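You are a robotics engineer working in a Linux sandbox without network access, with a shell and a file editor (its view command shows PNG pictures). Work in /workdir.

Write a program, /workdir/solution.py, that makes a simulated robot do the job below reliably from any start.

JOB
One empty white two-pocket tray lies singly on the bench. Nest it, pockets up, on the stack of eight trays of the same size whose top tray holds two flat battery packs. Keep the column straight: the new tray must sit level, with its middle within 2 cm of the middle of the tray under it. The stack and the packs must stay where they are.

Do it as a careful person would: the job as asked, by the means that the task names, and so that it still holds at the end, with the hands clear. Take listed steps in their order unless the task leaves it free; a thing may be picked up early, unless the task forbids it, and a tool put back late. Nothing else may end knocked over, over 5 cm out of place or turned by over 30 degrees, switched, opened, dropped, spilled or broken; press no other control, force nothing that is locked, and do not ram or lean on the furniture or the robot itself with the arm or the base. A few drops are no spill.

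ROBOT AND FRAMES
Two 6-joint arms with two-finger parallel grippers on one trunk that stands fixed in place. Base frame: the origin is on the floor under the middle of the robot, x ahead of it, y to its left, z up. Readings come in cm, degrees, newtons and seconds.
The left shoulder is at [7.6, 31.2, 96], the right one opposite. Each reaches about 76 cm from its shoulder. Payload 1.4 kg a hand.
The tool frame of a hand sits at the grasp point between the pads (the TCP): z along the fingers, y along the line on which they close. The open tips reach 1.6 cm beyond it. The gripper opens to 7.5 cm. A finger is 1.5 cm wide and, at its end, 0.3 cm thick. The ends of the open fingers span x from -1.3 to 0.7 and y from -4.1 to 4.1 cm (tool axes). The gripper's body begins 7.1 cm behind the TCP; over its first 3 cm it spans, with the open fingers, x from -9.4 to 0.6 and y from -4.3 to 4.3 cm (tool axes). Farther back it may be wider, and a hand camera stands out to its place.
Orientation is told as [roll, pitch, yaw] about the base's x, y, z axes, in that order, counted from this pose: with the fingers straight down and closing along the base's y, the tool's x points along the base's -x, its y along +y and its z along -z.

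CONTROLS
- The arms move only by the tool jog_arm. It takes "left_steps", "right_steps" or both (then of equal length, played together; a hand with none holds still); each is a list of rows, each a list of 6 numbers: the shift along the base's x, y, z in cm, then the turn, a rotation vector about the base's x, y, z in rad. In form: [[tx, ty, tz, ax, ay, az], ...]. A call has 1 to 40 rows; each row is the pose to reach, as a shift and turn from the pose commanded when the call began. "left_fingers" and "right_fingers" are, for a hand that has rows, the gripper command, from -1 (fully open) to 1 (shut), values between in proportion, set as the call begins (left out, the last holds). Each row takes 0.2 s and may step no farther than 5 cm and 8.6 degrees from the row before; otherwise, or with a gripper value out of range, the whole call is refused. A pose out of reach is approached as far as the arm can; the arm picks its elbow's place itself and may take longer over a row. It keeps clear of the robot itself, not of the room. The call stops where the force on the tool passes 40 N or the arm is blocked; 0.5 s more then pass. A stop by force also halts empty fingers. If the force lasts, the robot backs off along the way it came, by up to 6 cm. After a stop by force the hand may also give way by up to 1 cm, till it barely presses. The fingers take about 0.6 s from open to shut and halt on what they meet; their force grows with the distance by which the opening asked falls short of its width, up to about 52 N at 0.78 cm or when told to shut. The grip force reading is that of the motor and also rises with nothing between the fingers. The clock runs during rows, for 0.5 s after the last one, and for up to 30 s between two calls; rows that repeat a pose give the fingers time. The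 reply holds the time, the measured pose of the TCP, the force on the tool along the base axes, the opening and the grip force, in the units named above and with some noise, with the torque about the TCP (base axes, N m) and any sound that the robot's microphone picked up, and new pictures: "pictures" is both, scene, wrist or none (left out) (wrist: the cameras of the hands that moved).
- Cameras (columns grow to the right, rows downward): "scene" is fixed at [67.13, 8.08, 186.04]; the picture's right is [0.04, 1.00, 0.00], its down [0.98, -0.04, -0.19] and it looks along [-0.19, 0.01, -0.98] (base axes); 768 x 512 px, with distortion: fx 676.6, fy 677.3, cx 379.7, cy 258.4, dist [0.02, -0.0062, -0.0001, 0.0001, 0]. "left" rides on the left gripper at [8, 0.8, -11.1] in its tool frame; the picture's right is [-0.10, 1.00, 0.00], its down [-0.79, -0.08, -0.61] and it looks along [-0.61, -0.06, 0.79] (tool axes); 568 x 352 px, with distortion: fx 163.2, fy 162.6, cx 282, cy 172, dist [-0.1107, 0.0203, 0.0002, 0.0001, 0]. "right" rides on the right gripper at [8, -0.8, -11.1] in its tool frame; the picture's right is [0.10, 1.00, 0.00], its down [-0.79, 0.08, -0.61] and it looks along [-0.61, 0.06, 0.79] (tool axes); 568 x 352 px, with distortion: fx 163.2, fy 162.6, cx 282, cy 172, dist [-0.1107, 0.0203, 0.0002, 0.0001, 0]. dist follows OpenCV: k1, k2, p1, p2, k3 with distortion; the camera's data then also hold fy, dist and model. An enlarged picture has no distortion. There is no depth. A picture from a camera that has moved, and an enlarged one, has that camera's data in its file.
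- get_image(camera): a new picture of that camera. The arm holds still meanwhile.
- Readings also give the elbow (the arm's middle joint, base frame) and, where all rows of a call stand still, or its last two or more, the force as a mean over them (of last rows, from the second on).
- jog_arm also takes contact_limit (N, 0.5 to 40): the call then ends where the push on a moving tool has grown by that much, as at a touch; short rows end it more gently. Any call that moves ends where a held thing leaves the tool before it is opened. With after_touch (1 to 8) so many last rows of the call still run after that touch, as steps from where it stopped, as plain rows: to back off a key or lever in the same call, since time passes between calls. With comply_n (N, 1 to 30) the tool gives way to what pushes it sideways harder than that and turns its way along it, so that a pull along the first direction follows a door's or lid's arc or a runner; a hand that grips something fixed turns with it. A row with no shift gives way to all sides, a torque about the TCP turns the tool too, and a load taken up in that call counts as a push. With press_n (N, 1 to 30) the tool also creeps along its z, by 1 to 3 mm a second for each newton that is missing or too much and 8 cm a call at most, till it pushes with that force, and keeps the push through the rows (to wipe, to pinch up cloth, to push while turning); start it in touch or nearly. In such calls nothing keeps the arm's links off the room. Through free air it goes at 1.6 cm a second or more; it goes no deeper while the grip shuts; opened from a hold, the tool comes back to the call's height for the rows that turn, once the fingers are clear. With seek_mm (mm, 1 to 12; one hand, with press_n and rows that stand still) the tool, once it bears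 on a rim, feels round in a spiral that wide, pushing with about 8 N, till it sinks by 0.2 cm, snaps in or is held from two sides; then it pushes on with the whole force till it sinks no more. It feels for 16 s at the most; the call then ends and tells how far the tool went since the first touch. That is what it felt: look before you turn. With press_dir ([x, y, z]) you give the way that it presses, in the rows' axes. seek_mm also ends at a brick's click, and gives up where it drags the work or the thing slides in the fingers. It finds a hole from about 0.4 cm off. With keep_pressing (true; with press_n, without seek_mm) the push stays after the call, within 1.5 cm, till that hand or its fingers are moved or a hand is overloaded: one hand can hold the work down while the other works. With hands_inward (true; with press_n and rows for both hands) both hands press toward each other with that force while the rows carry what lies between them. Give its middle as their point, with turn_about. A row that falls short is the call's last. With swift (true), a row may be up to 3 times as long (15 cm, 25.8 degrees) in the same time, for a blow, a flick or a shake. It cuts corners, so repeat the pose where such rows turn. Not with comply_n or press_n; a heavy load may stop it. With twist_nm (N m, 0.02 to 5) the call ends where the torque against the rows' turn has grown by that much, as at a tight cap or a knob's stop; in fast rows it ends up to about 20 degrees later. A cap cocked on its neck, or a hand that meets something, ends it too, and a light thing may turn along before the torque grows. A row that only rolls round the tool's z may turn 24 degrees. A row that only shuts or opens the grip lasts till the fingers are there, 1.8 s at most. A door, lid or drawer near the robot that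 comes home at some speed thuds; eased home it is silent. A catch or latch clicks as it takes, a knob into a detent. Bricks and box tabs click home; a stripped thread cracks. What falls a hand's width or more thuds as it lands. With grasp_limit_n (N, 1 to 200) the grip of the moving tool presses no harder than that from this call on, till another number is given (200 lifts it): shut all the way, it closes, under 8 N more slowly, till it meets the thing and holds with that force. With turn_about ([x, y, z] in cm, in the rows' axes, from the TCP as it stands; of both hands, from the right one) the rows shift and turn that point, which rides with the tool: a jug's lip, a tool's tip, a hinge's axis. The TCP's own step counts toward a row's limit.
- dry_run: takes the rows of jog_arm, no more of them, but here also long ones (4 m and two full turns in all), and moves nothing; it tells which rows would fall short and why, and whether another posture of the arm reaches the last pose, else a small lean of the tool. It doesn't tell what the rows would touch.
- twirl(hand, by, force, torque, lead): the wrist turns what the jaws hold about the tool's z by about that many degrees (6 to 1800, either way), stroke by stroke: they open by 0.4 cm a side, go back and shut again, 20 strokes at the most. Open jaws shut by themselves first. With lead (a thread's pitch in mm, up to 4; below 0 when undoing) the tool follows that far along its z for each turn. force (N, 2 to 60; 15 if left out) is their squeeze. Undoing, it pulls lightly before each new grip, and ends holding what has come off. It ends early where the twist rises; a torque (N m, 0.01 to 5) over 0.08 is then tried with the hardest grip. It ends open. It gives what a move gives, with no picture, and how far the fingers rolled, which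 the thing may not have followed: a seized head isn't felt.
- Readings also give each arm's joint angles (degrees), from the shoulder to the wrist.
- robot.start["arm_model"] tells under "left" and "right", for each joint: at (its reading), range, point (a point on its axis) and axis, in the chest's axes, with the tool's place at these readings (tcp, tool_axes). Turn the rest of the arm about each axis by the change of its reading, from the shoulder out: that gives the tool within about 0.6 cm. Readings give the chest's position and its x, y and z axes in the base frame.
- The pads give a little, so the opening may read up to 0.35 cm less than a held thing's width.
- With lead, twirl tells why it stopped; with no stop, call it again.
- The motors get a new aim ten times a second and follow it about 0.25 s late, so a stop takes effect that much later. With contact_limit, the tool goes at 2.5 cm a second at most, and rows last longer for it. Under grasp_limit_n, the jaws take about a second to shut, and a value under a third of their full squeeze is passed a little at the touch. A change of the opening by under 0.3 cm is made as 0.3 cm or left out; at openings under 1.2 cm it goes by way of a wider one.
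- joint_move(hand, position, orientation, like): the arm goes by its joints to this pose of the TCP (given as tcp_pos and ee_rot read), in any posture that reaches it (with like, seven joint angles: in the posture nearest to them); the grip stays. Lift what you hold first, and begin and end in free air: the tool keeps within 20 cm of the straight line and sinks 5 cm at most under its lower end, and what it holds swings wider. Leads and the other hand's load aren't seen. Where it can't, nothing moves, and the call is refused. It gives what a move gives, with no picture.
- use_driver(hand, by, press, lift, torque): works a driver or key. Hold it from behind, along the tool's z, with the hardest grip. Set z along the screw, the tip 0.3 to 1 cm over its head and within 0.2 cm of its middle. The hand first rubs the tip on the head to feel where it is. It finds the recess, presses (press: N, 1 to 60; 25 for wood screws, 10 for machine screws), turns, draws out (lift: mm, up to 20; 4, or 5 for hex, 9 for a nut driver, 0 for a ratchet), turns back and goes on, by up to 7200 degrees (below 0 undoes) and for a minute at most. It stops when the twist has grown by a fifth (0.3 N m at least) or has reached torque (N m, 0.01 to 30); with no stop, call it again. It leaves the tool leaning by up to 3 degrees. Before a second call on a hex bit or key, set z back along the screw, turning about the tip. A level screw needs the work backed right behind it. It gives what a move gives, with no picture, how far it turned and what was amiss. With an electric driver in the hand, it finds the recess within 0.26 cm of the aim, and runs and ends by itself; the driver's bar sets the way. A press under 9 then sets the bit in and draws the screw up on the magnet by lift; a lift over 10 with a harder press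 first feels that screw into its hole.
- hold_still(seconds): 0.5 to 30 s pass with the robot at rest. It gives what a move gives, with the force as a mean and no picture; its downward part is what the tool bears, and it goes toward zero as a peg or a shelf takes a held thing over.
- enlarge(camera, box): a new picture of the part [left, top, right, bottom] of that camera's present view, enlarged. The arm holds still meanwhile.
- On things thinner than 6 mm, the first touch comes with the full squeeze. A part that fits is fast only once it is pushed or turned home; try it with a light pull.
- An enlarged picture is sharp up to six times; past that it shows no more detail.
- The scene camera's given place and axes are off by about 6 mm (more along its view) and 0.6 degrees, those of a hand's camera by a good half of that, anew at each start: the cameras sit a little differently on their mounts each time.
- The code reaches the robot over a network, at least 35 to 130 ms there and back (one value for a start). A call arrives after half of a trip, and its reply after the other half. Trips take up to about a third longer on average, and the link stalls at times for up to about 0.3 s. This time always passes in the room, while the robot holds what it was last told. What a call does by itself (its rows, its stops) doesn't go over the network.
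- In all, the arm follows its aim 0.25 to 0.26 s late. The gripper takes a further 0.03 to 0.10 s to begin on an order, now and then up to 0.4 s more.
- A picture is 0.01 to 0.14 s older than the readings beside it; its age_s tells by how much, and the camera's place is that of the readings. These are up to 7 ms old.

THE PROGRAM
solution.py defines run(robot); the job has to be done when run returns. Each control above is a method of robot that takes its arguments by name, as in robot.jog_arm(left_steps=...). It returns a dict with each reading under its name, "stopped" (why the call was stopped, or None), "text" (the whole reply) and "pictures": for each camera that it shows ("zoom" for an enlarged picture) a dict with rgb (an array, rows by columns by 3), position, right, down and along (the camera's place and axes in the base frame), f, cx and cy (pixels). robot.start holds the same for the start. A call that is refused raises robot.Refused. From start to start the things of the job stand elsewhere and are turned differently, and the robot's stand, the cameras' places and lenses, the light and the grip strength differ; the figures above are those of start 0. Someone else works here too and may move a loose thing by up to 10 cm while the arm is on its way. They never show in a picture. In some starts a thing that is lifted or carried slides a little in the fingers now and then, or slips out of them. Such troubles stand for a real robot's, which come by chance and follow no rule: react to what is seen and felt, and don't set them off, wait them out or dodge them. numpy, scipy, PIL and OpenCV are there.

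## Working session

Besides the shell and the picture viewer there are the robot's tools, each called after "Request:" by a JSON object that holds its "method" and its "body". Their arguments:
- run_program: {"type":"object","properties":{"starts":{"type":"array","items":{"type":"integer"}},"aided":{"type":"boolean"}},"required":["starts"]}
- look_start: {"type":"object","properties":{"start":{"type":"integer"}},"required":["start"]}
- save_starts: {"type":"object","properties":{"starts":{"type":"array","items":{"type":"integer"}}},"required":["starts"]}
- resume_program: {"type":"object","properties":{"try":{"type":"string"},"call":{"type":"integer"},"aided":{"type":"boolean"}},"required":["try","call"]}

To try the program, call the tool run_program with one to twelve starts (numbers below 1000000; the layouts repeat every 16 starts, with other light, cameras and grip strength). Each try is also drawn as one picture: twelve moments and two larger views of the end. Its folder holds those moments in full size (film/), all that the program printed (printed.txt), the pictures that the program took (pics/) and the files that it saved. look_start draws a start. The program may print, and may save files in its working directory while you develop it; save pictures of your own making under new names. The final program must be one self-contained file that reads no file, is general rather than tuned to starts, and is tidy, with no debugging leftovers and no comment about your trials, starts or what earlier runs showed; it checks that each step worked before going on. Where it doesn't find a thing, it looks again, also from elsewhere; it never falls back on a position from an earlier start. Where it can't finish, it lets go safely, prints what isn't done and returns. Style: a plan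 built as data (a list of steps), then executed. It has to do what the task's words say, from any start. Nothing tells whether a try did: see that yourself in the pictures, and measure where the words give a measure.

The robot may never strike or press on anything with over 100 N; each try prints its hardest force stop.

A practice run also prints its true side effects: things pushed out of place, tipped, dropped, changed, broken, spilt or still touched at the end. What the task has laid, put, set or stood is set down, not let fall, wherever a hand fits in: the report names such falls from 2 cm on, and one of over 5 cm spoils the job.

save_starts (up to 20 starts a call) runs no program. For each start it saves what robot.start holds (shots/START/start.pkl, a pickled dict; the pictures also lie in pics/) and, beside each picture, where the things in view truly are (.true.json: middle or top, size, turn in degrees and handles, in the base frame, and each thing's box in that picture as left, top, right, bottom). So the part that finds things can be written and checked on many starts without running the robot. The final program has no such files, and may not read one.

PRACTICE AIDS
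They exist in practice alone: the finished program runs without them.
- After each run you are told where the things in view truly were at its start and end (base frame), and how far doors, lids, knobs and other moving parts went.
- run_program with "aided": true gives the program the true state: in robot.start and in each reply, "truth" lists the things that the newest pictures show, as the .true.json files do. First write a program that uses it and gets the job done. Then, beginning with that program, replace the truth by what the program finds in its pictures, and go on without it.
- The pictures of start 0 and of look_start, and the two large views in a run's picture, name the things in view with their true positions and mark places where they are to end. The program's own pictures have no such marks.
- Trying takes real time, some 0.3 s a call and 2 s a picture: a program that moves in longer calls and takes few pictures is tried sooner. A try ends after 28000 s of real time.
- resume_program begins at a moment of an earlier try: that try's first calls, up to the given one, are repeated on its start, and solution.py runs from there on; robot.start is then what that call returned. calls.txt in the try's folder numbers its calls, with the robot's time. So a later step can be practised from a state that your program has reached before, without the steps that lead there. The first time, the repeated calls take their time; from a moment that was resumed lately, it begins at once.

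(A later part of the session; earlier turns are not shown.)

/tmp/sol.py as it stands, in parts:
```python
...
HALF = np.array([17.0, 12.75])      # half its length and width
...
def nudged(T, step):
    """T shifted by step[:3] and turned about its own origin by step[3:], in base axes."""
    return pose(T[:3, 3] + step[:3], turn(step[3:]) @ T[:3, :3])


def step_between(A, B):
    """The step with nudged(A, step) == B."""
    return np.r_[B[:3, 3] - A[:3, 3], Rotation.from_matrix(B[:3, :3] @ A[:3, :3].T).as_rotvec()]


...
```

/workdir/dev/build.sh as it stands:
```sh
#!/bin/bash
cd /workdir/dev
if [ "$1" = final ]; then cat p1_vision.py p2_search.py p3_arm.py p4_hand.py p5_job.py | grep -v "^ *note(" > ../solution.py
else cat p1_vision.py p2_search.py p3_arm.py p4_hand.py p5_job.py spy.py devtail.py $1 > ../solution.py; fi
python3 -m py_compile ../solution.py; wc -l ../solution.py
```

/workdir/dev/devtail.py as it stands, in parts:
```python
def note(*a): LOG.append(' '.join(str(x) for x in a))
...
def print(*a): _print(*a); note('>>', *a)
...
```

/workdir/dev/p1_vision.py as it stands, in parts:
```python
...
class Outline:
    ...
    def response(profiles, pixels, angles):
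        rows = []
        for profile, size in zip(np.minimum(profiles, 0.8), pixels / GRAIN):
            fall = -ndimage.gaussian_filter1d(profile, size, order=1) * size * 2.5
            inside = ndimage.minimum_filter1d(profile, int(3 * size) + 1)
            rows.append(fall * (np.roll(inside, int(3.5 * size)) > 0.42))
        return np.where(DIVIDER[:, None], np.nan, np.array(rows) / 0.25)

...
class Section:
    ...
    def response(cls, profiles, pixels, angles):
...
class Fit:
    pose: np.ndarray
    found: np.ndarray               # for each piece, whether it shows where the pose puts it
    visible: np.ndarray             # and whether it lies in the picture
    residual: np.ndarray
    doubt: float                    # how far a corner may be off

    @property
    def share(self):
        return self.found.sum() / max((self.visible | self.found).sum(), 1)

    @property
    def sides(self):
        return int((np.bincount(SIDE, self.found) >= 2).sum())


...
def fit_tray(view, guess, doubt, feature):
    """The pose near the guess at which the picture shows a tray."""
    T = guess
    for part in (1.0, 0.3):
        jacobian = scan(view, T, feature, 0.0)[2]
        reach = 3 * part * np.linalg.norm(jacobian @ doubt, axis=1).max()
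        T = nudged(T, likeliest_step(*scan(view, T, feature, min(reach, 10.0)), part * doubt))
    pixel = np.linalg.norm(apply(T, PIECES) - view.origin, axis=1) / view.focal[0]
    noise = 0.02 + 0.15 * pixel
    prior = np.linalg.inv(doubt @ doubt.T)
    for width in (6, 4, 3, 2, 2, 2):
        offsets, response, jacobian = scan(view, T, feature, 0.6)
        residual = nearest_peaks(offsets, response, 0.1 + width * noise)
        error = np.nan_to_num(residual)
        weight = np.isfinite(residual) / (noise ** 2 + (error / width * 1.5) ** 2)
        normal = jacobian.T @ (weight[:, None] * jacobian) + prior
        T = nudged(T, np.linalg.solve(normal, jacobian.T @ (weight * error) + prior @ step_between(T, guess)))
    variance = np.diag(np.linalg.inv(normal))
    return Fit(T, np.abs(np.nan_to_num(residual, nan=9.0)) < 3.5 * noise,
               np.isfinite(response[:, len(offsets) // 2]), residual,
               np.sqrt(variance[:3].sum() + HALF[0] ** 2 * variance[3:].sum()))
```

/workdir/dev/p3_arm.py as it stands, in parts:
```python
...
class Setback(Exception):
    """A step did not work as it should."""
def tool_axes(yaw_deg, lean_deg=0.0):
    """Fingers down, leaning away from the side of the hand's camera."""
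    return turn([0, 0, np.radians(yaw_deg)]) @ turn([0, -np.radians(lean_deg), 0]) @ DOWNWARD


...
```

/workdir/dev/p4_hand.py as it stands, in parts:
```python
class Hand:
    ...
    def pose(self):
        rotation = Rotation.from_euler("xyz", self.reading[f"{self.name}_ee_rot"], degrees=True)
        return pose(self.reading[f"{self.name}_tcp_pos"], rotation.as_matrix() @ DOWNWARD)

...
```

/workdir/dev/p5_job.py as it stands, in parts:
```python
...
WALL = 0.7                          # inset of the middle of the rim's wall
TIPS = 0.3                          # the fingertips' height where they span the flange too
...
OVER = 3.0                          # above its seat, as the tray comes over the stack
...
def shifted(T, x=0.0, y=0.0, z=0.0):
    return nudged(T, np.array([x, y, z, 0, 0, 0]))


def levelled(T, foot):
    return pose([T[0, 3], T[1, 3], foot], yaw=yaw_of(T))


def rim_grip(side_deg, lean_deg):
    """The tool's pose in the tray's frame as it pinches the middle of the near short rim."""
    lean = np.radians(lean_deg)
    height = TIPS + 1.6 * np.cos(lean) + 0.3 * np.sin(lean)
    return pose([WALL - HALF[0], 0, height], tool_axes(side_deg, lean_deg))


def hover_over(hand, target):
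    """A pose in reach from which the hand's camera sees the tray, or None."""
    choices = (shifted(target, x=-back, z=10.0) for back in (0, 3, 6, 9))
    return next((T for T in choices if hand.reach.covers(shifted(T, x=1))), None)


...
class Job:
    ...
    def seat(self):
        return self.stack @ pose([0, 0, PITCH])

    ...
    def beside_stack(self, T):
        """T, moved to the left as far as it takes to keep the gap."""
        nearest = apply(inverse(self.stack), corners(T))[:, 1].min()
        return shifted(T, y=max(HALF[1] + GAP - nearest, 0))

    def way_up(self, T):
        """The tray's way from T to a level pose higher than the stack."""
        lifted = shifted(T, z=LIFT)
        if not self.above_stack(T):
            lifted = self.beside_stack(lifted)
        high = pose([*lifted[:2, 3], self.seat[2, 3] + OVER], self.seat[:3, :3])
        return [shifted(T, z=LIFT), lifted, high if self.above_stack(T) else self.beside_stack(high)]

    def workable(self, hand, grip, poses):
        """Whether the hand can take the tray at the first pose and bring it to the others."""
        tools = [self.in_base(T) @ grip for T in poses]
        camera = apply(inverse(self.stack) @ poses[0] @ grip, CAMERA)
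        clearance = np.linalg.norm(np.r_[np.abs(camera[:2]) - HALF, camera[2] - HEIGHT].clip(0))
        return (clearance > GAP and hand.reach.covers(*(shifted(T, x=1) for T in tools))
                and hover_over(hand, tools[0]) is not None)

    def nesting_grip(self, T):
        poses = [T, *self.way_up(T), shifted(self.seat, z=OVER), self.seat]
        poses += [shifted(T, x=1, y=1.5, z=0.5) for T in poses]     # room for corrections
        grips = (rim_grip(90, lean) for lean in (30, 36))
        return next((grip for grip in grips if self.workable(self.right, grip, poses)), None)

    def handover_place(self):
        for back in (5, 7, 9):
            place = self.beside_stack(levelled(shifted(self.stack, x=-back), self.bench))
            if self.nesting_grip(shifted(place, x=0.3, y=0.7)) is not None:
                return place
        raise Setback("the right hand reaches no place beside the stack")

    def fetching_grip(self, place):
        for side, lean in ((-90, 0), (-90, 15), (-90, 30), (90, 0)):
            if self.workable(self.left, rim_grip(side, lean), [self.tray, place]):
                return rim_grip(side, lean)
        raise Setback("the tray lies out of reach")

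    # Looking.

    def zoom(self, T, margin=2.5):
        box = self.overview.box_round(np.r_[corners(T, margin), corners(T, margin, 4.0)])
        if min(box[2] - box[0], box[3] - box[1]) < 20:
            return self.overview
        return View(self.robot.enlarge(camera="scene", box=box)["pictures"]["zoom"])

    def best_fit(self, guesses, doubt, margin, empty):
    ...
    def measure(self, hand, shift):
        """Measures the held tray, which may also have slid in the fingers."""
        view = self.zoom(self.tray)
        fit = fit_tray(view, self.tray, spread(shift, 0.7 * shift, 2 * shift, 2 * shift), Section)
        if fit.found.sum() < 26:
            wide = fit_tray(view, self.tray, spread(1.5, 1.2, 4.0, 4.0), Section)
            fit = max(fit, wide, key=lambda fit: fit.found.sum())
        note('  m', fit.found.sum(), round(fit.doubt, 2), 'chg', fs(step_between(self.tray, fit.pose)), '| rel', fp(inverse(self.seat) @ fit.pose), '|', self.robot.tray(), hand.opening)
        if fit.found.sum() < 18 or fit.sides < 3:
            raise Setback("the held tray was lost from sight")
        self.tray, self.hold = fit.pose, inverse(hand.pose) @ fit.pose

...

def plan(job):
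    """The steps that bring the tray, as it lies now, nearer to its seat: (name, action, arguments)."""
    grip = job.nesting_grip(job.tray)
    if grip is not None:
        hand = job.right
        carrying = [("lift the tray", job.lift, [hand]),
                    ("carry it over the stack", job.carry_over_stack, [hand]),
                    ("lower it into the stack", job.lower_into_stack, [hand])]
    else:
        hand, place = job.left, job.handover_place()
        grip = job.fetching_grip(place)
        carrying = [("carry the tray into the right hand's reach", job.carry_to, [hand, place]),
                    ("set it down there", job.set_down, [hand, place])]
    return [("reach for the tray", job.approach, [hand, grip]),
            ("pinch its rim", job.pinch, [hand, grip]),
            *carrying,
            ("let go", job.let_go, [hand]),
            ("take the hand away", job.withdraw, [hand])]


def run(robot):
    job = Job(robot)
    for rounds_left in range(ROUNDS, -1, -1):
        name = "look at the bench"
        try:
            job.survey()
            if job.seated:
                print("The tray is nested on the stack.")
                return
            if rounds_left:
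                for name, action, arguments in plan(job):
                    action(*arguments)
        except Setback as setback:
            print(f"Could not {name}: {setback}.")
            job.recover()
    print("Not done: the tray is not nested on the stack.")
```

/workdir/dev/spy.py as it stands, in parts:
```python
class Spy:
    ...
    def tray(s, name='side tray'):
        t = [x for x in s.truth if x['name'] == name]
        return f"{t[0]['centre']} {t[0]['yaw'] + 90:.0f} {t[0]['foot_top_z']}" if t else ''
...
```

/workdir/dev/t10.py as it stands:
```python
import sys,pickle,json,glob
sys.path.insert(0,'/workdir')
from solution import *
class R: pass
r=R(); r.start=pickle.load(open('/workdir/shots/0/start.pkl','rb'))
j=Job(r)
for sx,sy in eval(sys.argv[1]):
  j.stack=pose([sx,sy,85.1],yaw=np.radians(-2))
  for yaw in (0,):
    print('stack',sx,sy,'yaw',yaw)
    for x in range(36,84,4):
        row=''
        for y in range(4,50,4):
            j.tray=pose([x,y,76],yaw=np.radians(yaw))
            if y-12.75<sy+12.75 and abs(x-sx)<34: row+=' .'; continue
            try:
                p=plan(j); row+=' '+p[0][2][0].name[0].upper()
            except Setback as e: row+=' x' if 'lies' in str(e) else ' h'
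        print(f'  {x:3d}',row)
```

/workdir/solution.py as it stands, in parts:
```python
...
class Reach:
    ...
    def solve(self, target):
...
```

```bash
cd /workdir/dev && python3 - <<'E'
p=open('p5_job.py').read()
old=p[p.index('def rim_grip('):p.index('def hover_over(')]
new='''def rim_grip(side_deg, lean_deg, x=WALL - HALF[0], y=0.0):
    """The tool's pose in the tray's frame as it pinches the rim, by default mid-way along the near end."""
    lean = np.radians(lean_deg)
    return pose([x, y, TIPS + 1.6 * np.cos(lean) + 0.3 * np.sin(lean)], tool_axes(side_deg, lean_deg))


NESTING_GRIPS = [rim_grip(90, 30), rim_grip(90, 36)]
FETCHING_GRIPS = [rim_grip(-90, 0), rim_grip(-90, 15), rim_grip(-90, 30), rim_grip(90, 0)]
DRAGGING_GRIPS = [rim_grip(0, lean, 5 - HALF[0], side * (HALF[1] - WALL))
                  for lean in (25, 40) for side in (1, -1)]


'''
p=p.replace(old,new)
old=p[p.index('    def nesting_grip('):p.index('    # Looking.')]
new='''    def nesting_grip(self, T):
        poses = [T, *self.way_up(T), shifted(self.seat, z=OVER), self.seat]
        poses += [shifted(T, x=1, y=1.5, z=0.5) for T in poses]     # room for corrections
        return next((grip for grip in NESTING_GRIPS if self.workable(self.right, grip, poses)), None)

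    def left_grip(self, grips, place):
        return next((grip for grip in grips if self.workable(self.left, grip, [self.tray, place])), None)

    def handover_place(self):
        for back in (5, 7, 9):
            place = self.beside_stack(levelled(shifted(self.stack, x=-back), self.bench))
            if self.nesting_grip(shifted(place, x=0.3, y=0.7)) is not None:
                return place
        raise Setback("the right hand reaches no place beside the stack")

'''
p=p.replace(old,new)
old=p[p.index('def plan('):p.index('def run(')]
new='''def handling(job):
    """The hand, its grip and the steps with which it brings the tray, as that lies now, nearer its seat."""
    left, right = job.left, job.right
    grip = job.nesting_grip(job.tray)
    if grip is not None:
        return right, grip, [("lift the tray", job.lift, [right]),
                             ("carry it over the stack", job.carry_over_stack, [right]),
                             ("lower it into the stack", job.lower_into_stack, [right])]
    place = job.handover_place()
    grip = job.left_grip(FETCHING_GRIPS, place)
    if grip is not None:
        return left, grip, [("carry the tray into the right hand's reach", job.carry_to, [left, place]),
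                            ("set it down there", job.set_down, [left, place])]
    place = job.beside_stack(nudged(job.tray, 0.35 * step_between(job.tray, place)))
    grip = job.left_grip(DRAGGING_GRIPS, place)
    if grip is not None:
        return left, grip, [("draw the tray nearer", job.set_down, [left, place])]
    raise Setback("the tray lies out of reach")


def plan(job):
    """One round's steps: (name, action, arguments)."""
    hand, grip, carrying = handling(job)
    return [("reach for the tray", job.approach, [hand, grip]),
            ("pinch its rim", job.pinch, [hand, grip]),
            *carrying,
            ("let go", job.let_go, [hand]),
            ("take the hand away", job.withdraw, [hand])]


'''
p=p.replace(old,new)
open('p5_job.py','w').write(p)
E
cat > far.py <<'E'
_handling = handling
def handling(job):
    if not getattr(job, 'pushed', False):
        job.pushed = True
        place = shifted(job.tray, x=77.5 - job.tray[0, 3])
        grip = job.left_grip(DRAGGING_GRIPS, place)
        return job.left, grip, [("push away", job.set_down, [job.left, place])]
    h = _handling(job); note('plan', h[2][0][0])
    return h
E
./build.sh final; cd ..; sed -i "s/row+=' '+p\[0\]\[2\]\[0\].name\[0\].upper()/row+=' '+('D' if 'draw' in p[2][0] else p[0][2][0].name[0].upper())/; s/range(36,84,4)/(36,40,72,76,80,84)/" dev/t10.py
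(python3 dev/t10.py "[(50.4,-18.7),(66.9,-18.7)]" > /tmp/a.txt & python3 dev/t10.py "[(50.4,-23.7),(60.4,-18.7)]" > /tmp/b.txt; wait); paste /tmp/a.txt /tmp/b.txt; ./dev/build.sh far.py
```

```text
928 ../solution.py
stack 50.4 -18.7 yaw 0	stack 50.4 -23.7 yaw 0
   36  . R R R R R L L L L D D	   36  R R R R R R L L L L D D
   40  . R R R R R L L L L D D	   40  R R R R R R L L L L D D
   72  . L L L L L L L L L L L	   72  L L L L L L L L L L L L
   76  . D D D D D D D D D D D	   76  D D D D D D D D D D D D
   80  . D D D D D D D D D D D	   80  D D D D D D D D D D D D
   84  . x x x x x x x x x x x	   84  x x x x x x x x x x x x
stack 66.9 -18.7 yaw 0	stack 60.4 -18.7 yaw 0
   36  . R R R R R L L L L L L	   36  . R R R R R L L L L L L
   40  . R R R R R L L L L L L	   40  . R R R R R L L L L L L
   72  . L L L L L L L L L L L	   72  . L L L L L L L L L L L
   76  . D D D D D D D D D D D	   76  . D D D D D D D D D D D
   80  . D D D D D D D D D D D	   80  . D D D D D D D D D D D
   84  . x x x x x x x x x x x	   84  . x x x x x x x x x x x
991 ../solution.py
```

Request:
{"method": "run_program", "body": {"starts": [15,1], "aided": true}}

```text
start 15: the program ran to its end; ended at 301 s after 234 calls; force stops 0; side effects: none; picture: runs/025_start15/film.png
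truly, at the start (base frame, cm): side tray middle [68.5, 27.7, 76.8], turned -90.0 degrees; left tray middle [60.4, -18.7, 85.9], turned -92.0 degrees; plain battery pack middle [49.6, -17.2, 85.7], turned -92.0 degrees; laid tape strip middle [53.4, -22.5, 86.0], turned -92.0 degrees; lead of pack b one zero two middle [55.7, -24.8, 85.6], turned to -0.8 degrees (shut 0.0, open 90.0); battery tray middle [60.4, -18.7, 84.6], turned -92.0 degrees; battery tray middle [60.3, -18.7, 83.3], turned -92.0 degrees; battery tray middle [60.4, -18.7, 82.0], turned -92.0 degrees; battery tray middle [60.3, -18.7, 80.7], turned -92.0 degrees; battery tray middle [60.2, -18.7, 79.4], turned -91.0 degrees; battery tray middle [60.1, -18.7, 78.1], turned -92.0 degrees; battery tray middle [60.2, -18.7, 76.8], turned -92.0 degrees; plain battery pack middle [66.0, -19.3, 85.7], turned -92.0 degrees; laid tape strip middle [69.8, -24.6, 86.0], turned -92.0 degrees
truly, at the end (base frame, cm): side tray middle [60.3, -18.7, 87.3], turned -92.0 degrees; left tray middle [60.4, -18.7, 85.9], turned -92.0 degrees
truly, parts that move: lead of pack b one zero two turns from 0 (shut) to 90 (open) degrees: -0.8 at the start, -0.9 to -0.8 on the way, -0.9 at the end; lead of pack b one zero one turns from 0 (shut) to 90 (open) degrees: -0.8 at the start, -0.9 to -0.8 on the way, -0.9 at the end
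Could not reach for the tray: the tray is no longer where it was seen.
The tray is nested on the stack.

start 1: the program ran to its end; ended at 238 s after 187 calls; force stops 0; side effects: none; picture: runs/025_start1/film.png
truly, at the start (base frame, cm): side tray middle [66.0, 25.6, 76.8], turned -90.0 degrees; left tray middle [60.4, -18.7, 85.9], turned -92.0 degrees; plain battery pack middle [49.6, -17.2, 85.7], turned -92.0 degrees; laid tape strip middle [53.4, -22.5, 86.0], turned -92.0 degrees; lead of pack b one zero two middle [55.7, -24.8, 85.6], turned to -0.8 degrees (shut 0.0, open 90.0); battery tray middle [60.4, -18.7, 84.6], turned -92.0 degrees; battery tray middle [60.3, -18.7, 83.3], turned -92.0 degrees; battery tray middle [60.4, -18.7, 82.0], turned -92.0 degrees; battery tray middle [60.3, -18.7, 80.7], turned -92.0 degrees; battery tray middle [60.2, -18.7, 79.4], turned -91.0 degrees; battery tray middle [60.1, -18.7, 78.1], turned -92.0 degrees; battery tray middle [60.2, -18.7, 76.8], turned -92.0 degrees; plain battery pack middle [66.0, -19.3, 85.7], turned -92.0 degrees; laid tape strip middle [69.8, -24.6, 86.0], turned -92.0 degrees
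truly, at the end (base frame, cm): side tray middle [60.3, -18.7, 87.3], turned -92.0 degrees; left tray middle [60.4, -18.7, 85.9], turned -92.0 degrees
truly, parts that move: lead of pack b one zero two turns from 0 (shut) to 90 (open) degrees: -0.8 at the start, -0.8 to -0.8 on the way, -0.8 at the end; lead of pack b one zero one turns from 0 (shut) to 90 (open) degrees: -0.8 at the start, -0.8 to -0.8 on the way, -0.8 at the end
The tray is nested on the stack.
```

```bash
cd /workdir && for s in 15 1; do echo == $s; grep -v "^  m" runs/025_start$s/notes.txt | sed 's/np.float64//g' | grep -v "^stack" | cut -c1-110; done
```

```text
== 15
bench 1.0 5 69.21 27.16 75.20 -0.68 -0.30 0.66 [0. 0.]
truth [68.5, 27.7, 76.8] 0 [76.0, 77.7]
sight 1.0 3 -0.34 1.00 0.79 1.76 -2.53 -1.60
sight 1.0 3 -0.32 0.11 -0.07 -0.17 0.17 0.01
pinch 0.9 0.82 38.5 off -0.05 -0.06 0.75 -0.25 0.15 -0.08 lead 0.05 0.02 -0.24 0.08 0.05 0.12
pinch 0.6 1.15 24.4 off 0.13 -0.01 0.40 -0.11 -0.16 -0.05 lead -0.13 -0.03 -0.47 -0.06 0.36 0.09
pinch 0.4 1.15 24.0 off 0.20 -0.08 0.30 -0.12 -0.36 -0.35 lead -0.20 0.04 -0.79 -0.05 0.56 0.39
sight 1.0 2 -0.17 0.17 0.02 0.05 0.04 -0.33
bench 1.0 5 76.82 28.44 75.16 -0.63 -0.25 0.26 [0. 0.]
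truth [76.1, 28.9, 76.8] 0 [76.0, 77.7]
plan draw the tray nearer
sight 1.0 3 -0.32 0.84 0.88 1.74 -2.61 -1.59
sight 1.0 3 -0.27 0.12 -0.06 -0.16 0.17 -0.01
pinch 0.9 0.82 36.9 off 0.13 -0.10 0.93 -0.28 -0.08 -0.08 lead -0.08 0.18 -0.36 0.05 0.35 0.35
pinch 0.6 1.12 26.1 off 0.24 0.08 0.44 0.08 -0.40 -0.04 lead -0.19 -0.00 -0.68 -0.30 0.67 0.31
pinch 0.4 1.15 24.3 off 0.31 0.07 0.29 0.07 -0.60 -0.14 lead -0.26 0.01 -0.92 -0.29 0.87 0.41
sight 1.0 2 -0.43 0.29 0.06 -0.26 0.18 -0.35
bench 1.0 5 69.42 22.75 75.24 -0.64 -0.31 0.12 [0. 0.]
truth [68.7, 23.3, 76.8] -1 [76.0, 77.7]
plan carry the tray into the right hand's reach
sight 1.0 3 0.12 -0.47 0.97 -0.68 -1.89 -2.37
sight 1.0 2 -0.19 0.33 0.08 0.15 -0.32 0.34
pinch 0.9 0.82 33.6 off -0.15 0.06 0.84 0.31 0.61 0.21 lead 0.09 0.12 -0.38 0.11 -0.19 0.20
pinch 0.6 0.85 39.5 off -0.03 0.05 0.11 0.19 0.02 0.12 lead -0.03 0.13 -0.35 0.22 0.40 0.29
pinch 0.3 1.15 24.4 off 0.08 0.05 -0.19 0.29 0.01 0.12 lead -0.14 0.13 -0.54 0.12 0.40 0.30
pinch 0.1 1.17 24.7 off 0.33 0.07 -0.25 0.28 -0.49 0.32 lead -0.39 0.11 -1.04 0.14 0.90 0.09
sight 1.0 2 0.68 -0.42 -0.33 0.27 0.14 -0.35
bench 1.0 5 57.34 10.58 75.46 -0.74 -0.41 -1.37 [0. 0.]
truth [56.5, 11.3, 76.8] -2 [76.0, 77.7]
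plan lift the tray
sight 1.0 3 -1.70 0.67 -0.26 1.99 1.69 -1.22
sight 0.67 2 0.27 0.20 0.79 1.59 -0.57 -0.45
>> Could not reach for the tray: the tray is no longer where it was seen.
bench 1.0 5 64.37 16.47 75.34 -0.60 -0.29 -0.81 [0. 0.]
truth [63.6, 17.1, 76.8] -1 [76.0, 77.7]
plan carry the tray into the right hand's reach
sight 1.0 3 -0.11 -0.61 0.85 -1.19 -1.79 -2.41
sight 1.0 3 -0.12 0.18 -0.01 -0.02 -0.04 0.36
pinch 0.9 0.82 40.0 off -0.13 0.07 0.89 0.06 0.47 0.07 lead 0.28 -0.01 -0.22 0.08 -0.21 0.04
pinch 0.6 0.85 38.4 off 0.16 -0.05 0.62 -0.06 -0.02 0.08 lead -0.01 0.11 -0.38 0.20 0.28 0.03
pinch 0.3 0.87 27.8 off 0.18 -0.07 0.14 -0.17 -0.22 0.09 lead -0.03 0.13 -0.34 0.31 0.48 0.03
pinch 0.0 1.15 24.5 off 0.33 -0.07 -0.09 -0.18 -0.32 -0.01 lead -0.18 0.13 -0.62 0.31 0.58 0.13
pinch -0.2 1.17 24.5 off 0.54 -0.13 -0.12 -0.10 -0.82 0.10 lead -0.39 0.19 -1.15 0.24 1.08 0.02
sight 1.0 2 0.88 -0.38 -0.22 0.25 -0.19 -0.56
bench 1.0 5 57.48 10.51 75.45 -0.73 -0.42 -1.23 [0. 0.]
truth [56.6, 11.3, 76.8] -2 [76.0, 77.7]
plan lift the tray
sight 1.0 3 -1.69 0.69 -0.25 1.94 1.64 -1.27
sight 0.86 3 0.11 -0.06 -0.15 -0.28 0.06 -0.14
pinch 0.9 1.15 24.3 off -0.20 -0.14 0.76 -0.54 0.51 -0.08 lead 0.06 0.05 -0.24 0.03 -0.33 0.26
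pinch 0.7 1.15 24.6 off -0.05 0.13 0.59 0.12 -0.01 0.16 lead -0.09 -0.22 -0.68 -0.63 0.19 0.02
sight 0.8 2 -0.06 0.03 0.03 0.05 -0.21 0.08
lead 0.49 0.04 0.25 0.20 -1.31 -0.02
down
at stack 1.0 5 -0.13 -0.01 0.01 -0.22 -0.32 0.16 [0. 0.]
truth [60.3, -18.7, 87.3] -2 [86.4, 88.2]
>> The tray is nested on the stack.
== 1
bench 1.0 5 66.73 25.55 77.42 0.03 0.26 -0.15 [0. 0.]
truth [66.0, 25.6, 76.8] 0 [76.0, 77.7]
sight 1.0 3 -0.62 0.58 0.08 4.58 -1.82 -0.99
sight 1.0 3 -0.27 -0.57 -0.08 -0.04 0.24 -0.04
pinch 0.9 0.82 34.3 off -0.16 -0.20 0.71 -0.40 0.40 0.08 lead -0.06 -0.26 -0.38 -0.09 0.33 -0.15
pinch 0.6 1.16 24.7 off -0.06 -0.20 0.27 -0.10 0.27 0.14 lead -0.16 -0.26 -0.41 -0.38 0.46 -0.21
pinch 0.4 1.16 24.4 off 0.12 -0.27 0.18 -0.23 -0.32 0.08 lead -0.34 -0.19 -0.79 -0.26 1.05 -0.14
sight 0.92 2 -0.12 -0.11 0.34 -0.77 -0.27 0.32
at stack 1.0 5 -0.00 0.00 -1.30 0.00 0.00 -0.00 [0.15 0.12]
at stack 0.37 2 2.99 23.37 -6.28 -24.27 -4.85 0.66 [0.01 0.  ]
lookout [(36, (1.0), 4, '77.52 26.42 78.22 3.81 -2.48 -2.25'), (36, (1.0), 4, '77.53 26.42 78.22 3.80 -2.50 -2
truth [76.5, 25.7, 76.8] 0 [76.0, 77.7]
plan draw the tray nearer
sight 1.0 3 -0.64 -0.36 -0.18 3.24 -2.13 0.99
sight 0.94 3 -0.18 -0.83 0.22 0.21 0.33 -0.94
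pinch 0.9 0.84 36.1 off 0.03 -0.15 0.71 -0.21 0.11 -0.23 lead -0.10 -0.14 -0.72 -0.00 0.55 -0.14
pinch 0.6 1.16 23.9 off 0.12 -0.10 0.49 -0.01 -0.11 -0.13 lead -0.19 -0.19 -0.80 -0.21 0.77 -0.23
pinch 0.4 1.17 24.7 off 0.24 -0.17 0.42 -0.32 -0.18 -0.29 lead -0.31 -0.12 -1.22 0.10 0.85 -0.07
sight 1.0 2 -0.50 -0.45 0.24 -0.50 -0.11 -0.29
bench 1.0 5 68.99 19.80 77.55 -0.02 -0.00 -0.91 [0. 0.]
truth [68.3, 19.8, 76.8] -1 [76.0, 77.7]
plan carry the tray into the right hand's reach
sight 1.0 3 -0.19 -1.20 1.26 1.87 -3.01 -3.82
sight 1.0 3 -0.22 -0.24 0.19 -0.45 -0.18 0.14
pinch 0.9 0.85 40.4 off -0.03 0.01 0.73 0.13 0.22 0.14 lead -0.00 -0.12 -0.24 -0.06 0.31 -0.19
pinch 0.6 0.85 36.8 off 0.02 -0.08 0.47 0.13 0.22 0.14 lead -0.05 -0.03 -0.57 -0.06 0.31 -0.19
pinch 0.3 1.16 25.0 off 0.07 -0.07 0.04 0.13 0.12 0.14 lead -0.10 -0.04 -0.52 -0.05 0.40 -0.19
pinch 0.1 1.17 23.6 off 0.36 -0.09 -0.15 -0.04 -0.67 0.02 lead -0.39 -0.02 -0.83 0.11 1.19 -0.07
sight 1.0 2 0.21 -0.23 -0.11 0.04 0.13 -0.23
bench 1.0 5 55.87 11.08 77.49 -0.40 -0.16 -2.27 [0. 0.]
truth [55.2, 11.1, 76.8] -2 [76.0, 77.7]
plan lift the tray
sight 1.0 3 -0.84 0.50 -0.18 0.99 1.10 2.37
sight 0.92 3 0.38 -0.15 0.00 0.07 0.18 -0.41
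pinch 0.9 0.82 38.0 off 0.07 -0.08 0.74 -0.03 -0.01 -0.22 lead -0.00 -0.26 -0.56 -0.50 0.73 -0.25
pinch 0.6 1.16 25.2 off 0.01 -0.14 0.30 -0.22 0.42 -0.26 lead 0.06 -0.20 -0.42 -0.31 0.29 -0.21
pinch 0.4 1.16 24.8 off 0.14 0.04 0.19 0.17 0.16 -0.21 lead -0.07 -0.38 -0.78 -0.70 0.56 -0.25
sight 1.0 3 0.12 0.00 -0.02 0.28 -0.20 -0.01
lead 0.45 0.13 0.17 0.41 -1.05 0.20
down
at stack 1.0 5 -0.06 0.07 0.06 0.30 -0.10 0.20 [0. 0.]
truth [60.3, -18.7, 87.3] -2 [86.4, 88.2]
>> The tray is nested on the stack.
```

View /workdir/runs/025_start15/film.png

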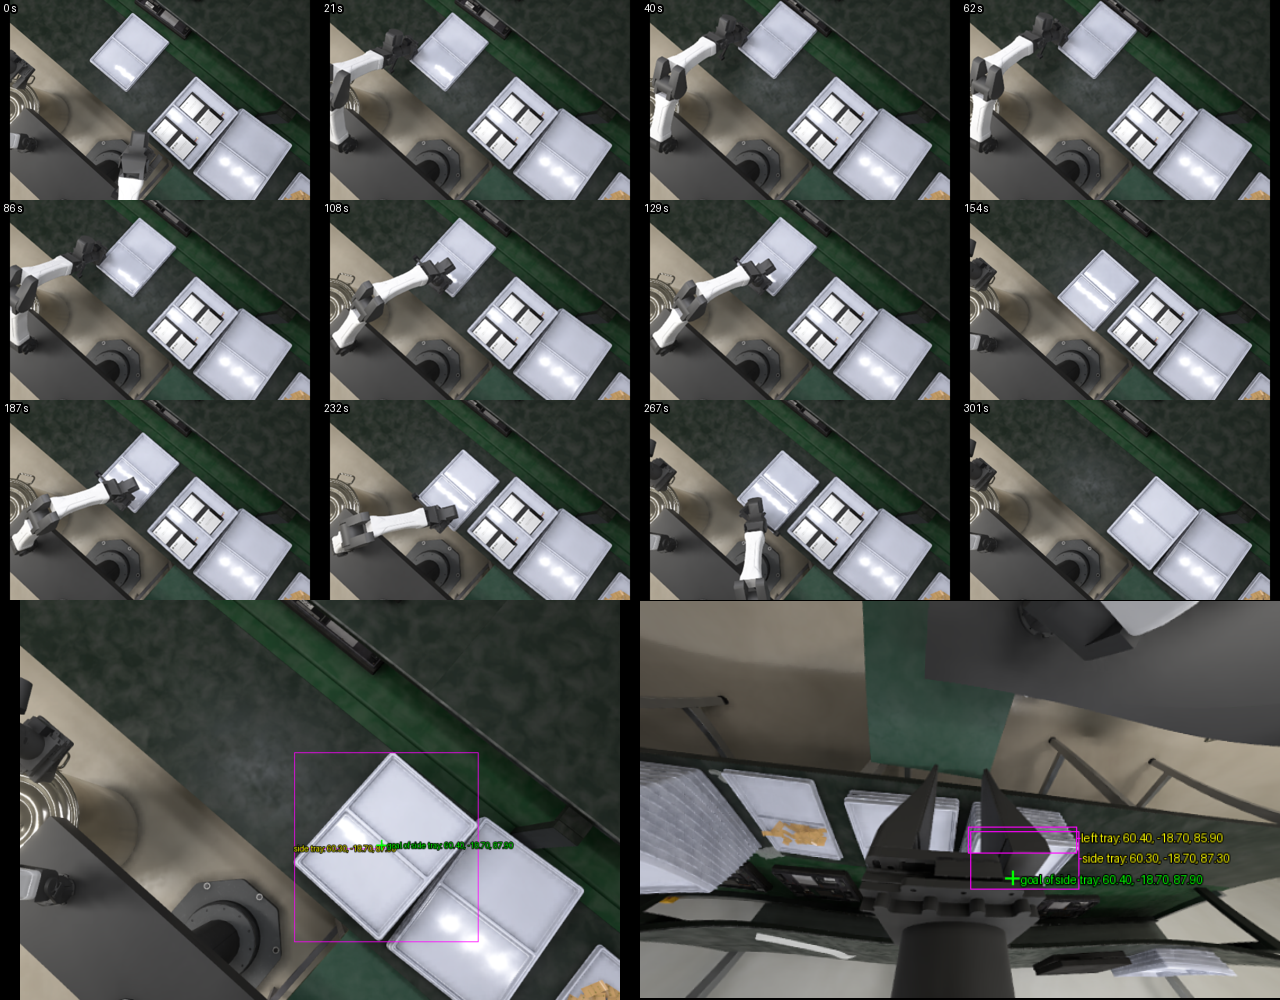

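```bash
cd /workdir/dev && python3 - <<'E'
p=open('p5_job.py').read()
p=p.replace("        except Setback as setback:\n            print(f\"Could not","        except (Setback, robot.Refused) as setback:\n            print(f\"Could not")
open('p5_job.py','w').write(p)
E
./build.sh final; cd ..; python3 -m pyflakes solution.py 2>&1 | head; awk 'length>106{print FILENAME":"FNR": "length}' solution.py; python3 - <<'E'
import re,ast
src=open('/workdir/solution.py').read()
names=set()
for n in ast.walk(ast.parse(src)):
    if isinstance(n,(ast.FunctionDef,ast.ClassDef)): names.add(n.name)
    if isinstance(n,ast.Name) and isinstance(n.ctx,ast.Store): names.add(n.id)
    if isinstance(n,ast.Attribute) and isinstance(n.ctx,ast.Store): names.add(n.attr)
    if isinstance(n,ast.arg): names.add(n.arg)
print([n for n in names if len(re.findall(r'\b'+n+r'\b',src))<2])
print([l for l in src.split('\n') if re.search(r'\.doubt|\.residual|\.rgb|note\(|truth|open\(',l)])
E
```

```text
928 ../solution.py
python3.13: No module named pyflakes
solution.py:323: 110
solution.py:553: 107
solution.py:884: 108
['run']
['        self.rgb = np.asarray(picture["rgb"])', '        self.grey = self.rgb.astype(np.float32).mean(axis=2)', '        self.blue = self.rgb[..., 2].astype(np.float32)     # parts trays best from bench and floor', '        size = self.rgb.shape[1::-1]']
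```

```bash
cd /workdir/dev && python3 - <<'E'
p=open('p1_vision.py').read()
p=p.replace("    residual: np.ndarray\n    doubt: float                    # how far a corner may be off\n","")
old=p[p.index("        T = nudged(T, np.linalg.solve(normal"):]
new='''        pull = jacobian.T @ (weight * error) + prior @ step_between(T, guess)
        T = nudged(T, np.linalg.solve(normal, pull))
    found = np.abs(np.nan_to_num(residual, nan=9.0)) < 3.5 * noise
    return Fit(T, found, visible=np.isfinite(response[:, len(offsets) // 2]))
'''
p=p.replace(old,new)
p=p.replace('''        self.rgb = np.asarray(picture["rgb"])
''','''        rgb = np.asarray(picture["rgb"], np.float32)
''').replace("self.grey = self.rgb.astype(np.float32).mean(axis=2)","self.grey = rgb.mean(axis=2)").replace("self.blue = self.rgb[..., 2].astype(np.float32)     # parts","self.blue = rgb[..., 2].copy()      # parts").replace("size = self.rgb.shape[1::-1]","size = self.grey.shape[::-1]")
open('p1_vision.py','w').write(p)
p=open('p5_job.py').read()
p=p.replace("round(fit.doubt, 2), ","0, ")
p=p.replace('''"""The tool's pose in the tray's frame as it pinches the rim, by default mid-way along the near end."""''','''"""The tool's pose in the tray's frame as it pinches the rim, by default at the near end."""''')
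p=p.replace('''"""The hand, its grip and the steps with which it brings the tray, as that lies now, nearer its seat."""''','''"""The hand, the grip and the steps that bring the tray, as it lies now, nearer to its seat."""''')
open('p5_job.py','w').write(p)
E
./build.sh final; cd ..; awk 'length>106{print FILENAME":"FNR": "length}' solution.py; sed -n 300,330p solution.py; cp solution.py dev/final_v1.py
```

```text
925 ../solution.py
    before, top, after = (values[np.arange(len(values)), column + k] for k in (-1, 0, 1))
    fine = 0.5 * (after - before) / np.maximum(2 * top - before - after, 1e-6)
    return np.where(peak.any(axis=1), offsets[column] + GRAIN * fine, np.nan)


def fit_tray(view, guess, doubt, feature):
    """The pose near the guess at which the picture shows a tray."""
    T = guess
    for part in (1.0, 0.3):
        jacobian = scan(view, T, feature, 0.0)[2]
        reach = 3 * part * np.linalg.norm(jacobian @ doubt, axis=1).max()
        T = nudged(T, likeliest_step(*scan(view, T, feature, min(reach, 10.0)), part * doubt))
    pixel = np.linalg.norm(apply(T, PIECES) - view.origin, axis=1) / view.focal[0]
    noise = 0.02 + 0.15 * pixel
    prior = np.linalg.inv(doubt @ doubt.T)
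    for width in (6, 4, 3, 2, 2, 2):
        offsets, response, jacobian = scan(view, T, feature, 0.6)
        residual = nearest_peaks(offsets, response, 0.1 + width * noise)
        error = np.nan_to_num(residual)
        weight = np.isfinite(residual) / (noise ** 2 + (error / width * 1.5) ** 2)
        normal = jacobian.T @ (weight[:, None] * jacobian) + prior
        pull = jacobian.T @ (weight * error) + prior @ step_between(T, guess)
        T = nudged(T, np.linalg.solve(normal, pull))
    found = np.abs(np.nan_to_num(residual, nan=9.0)) < 3.5 * noise
    return Fit(T, found, visible=np.isfinite(response[:, len(offsets) // 2]))


CELL = 0.5                          # of the maps on which whole pictures are searched
MAP_X, MAP_Y = np.meshgrid(np.arange(5, 115, CELL), np.arange(-80, 85, CELL), indexing="ij")
```

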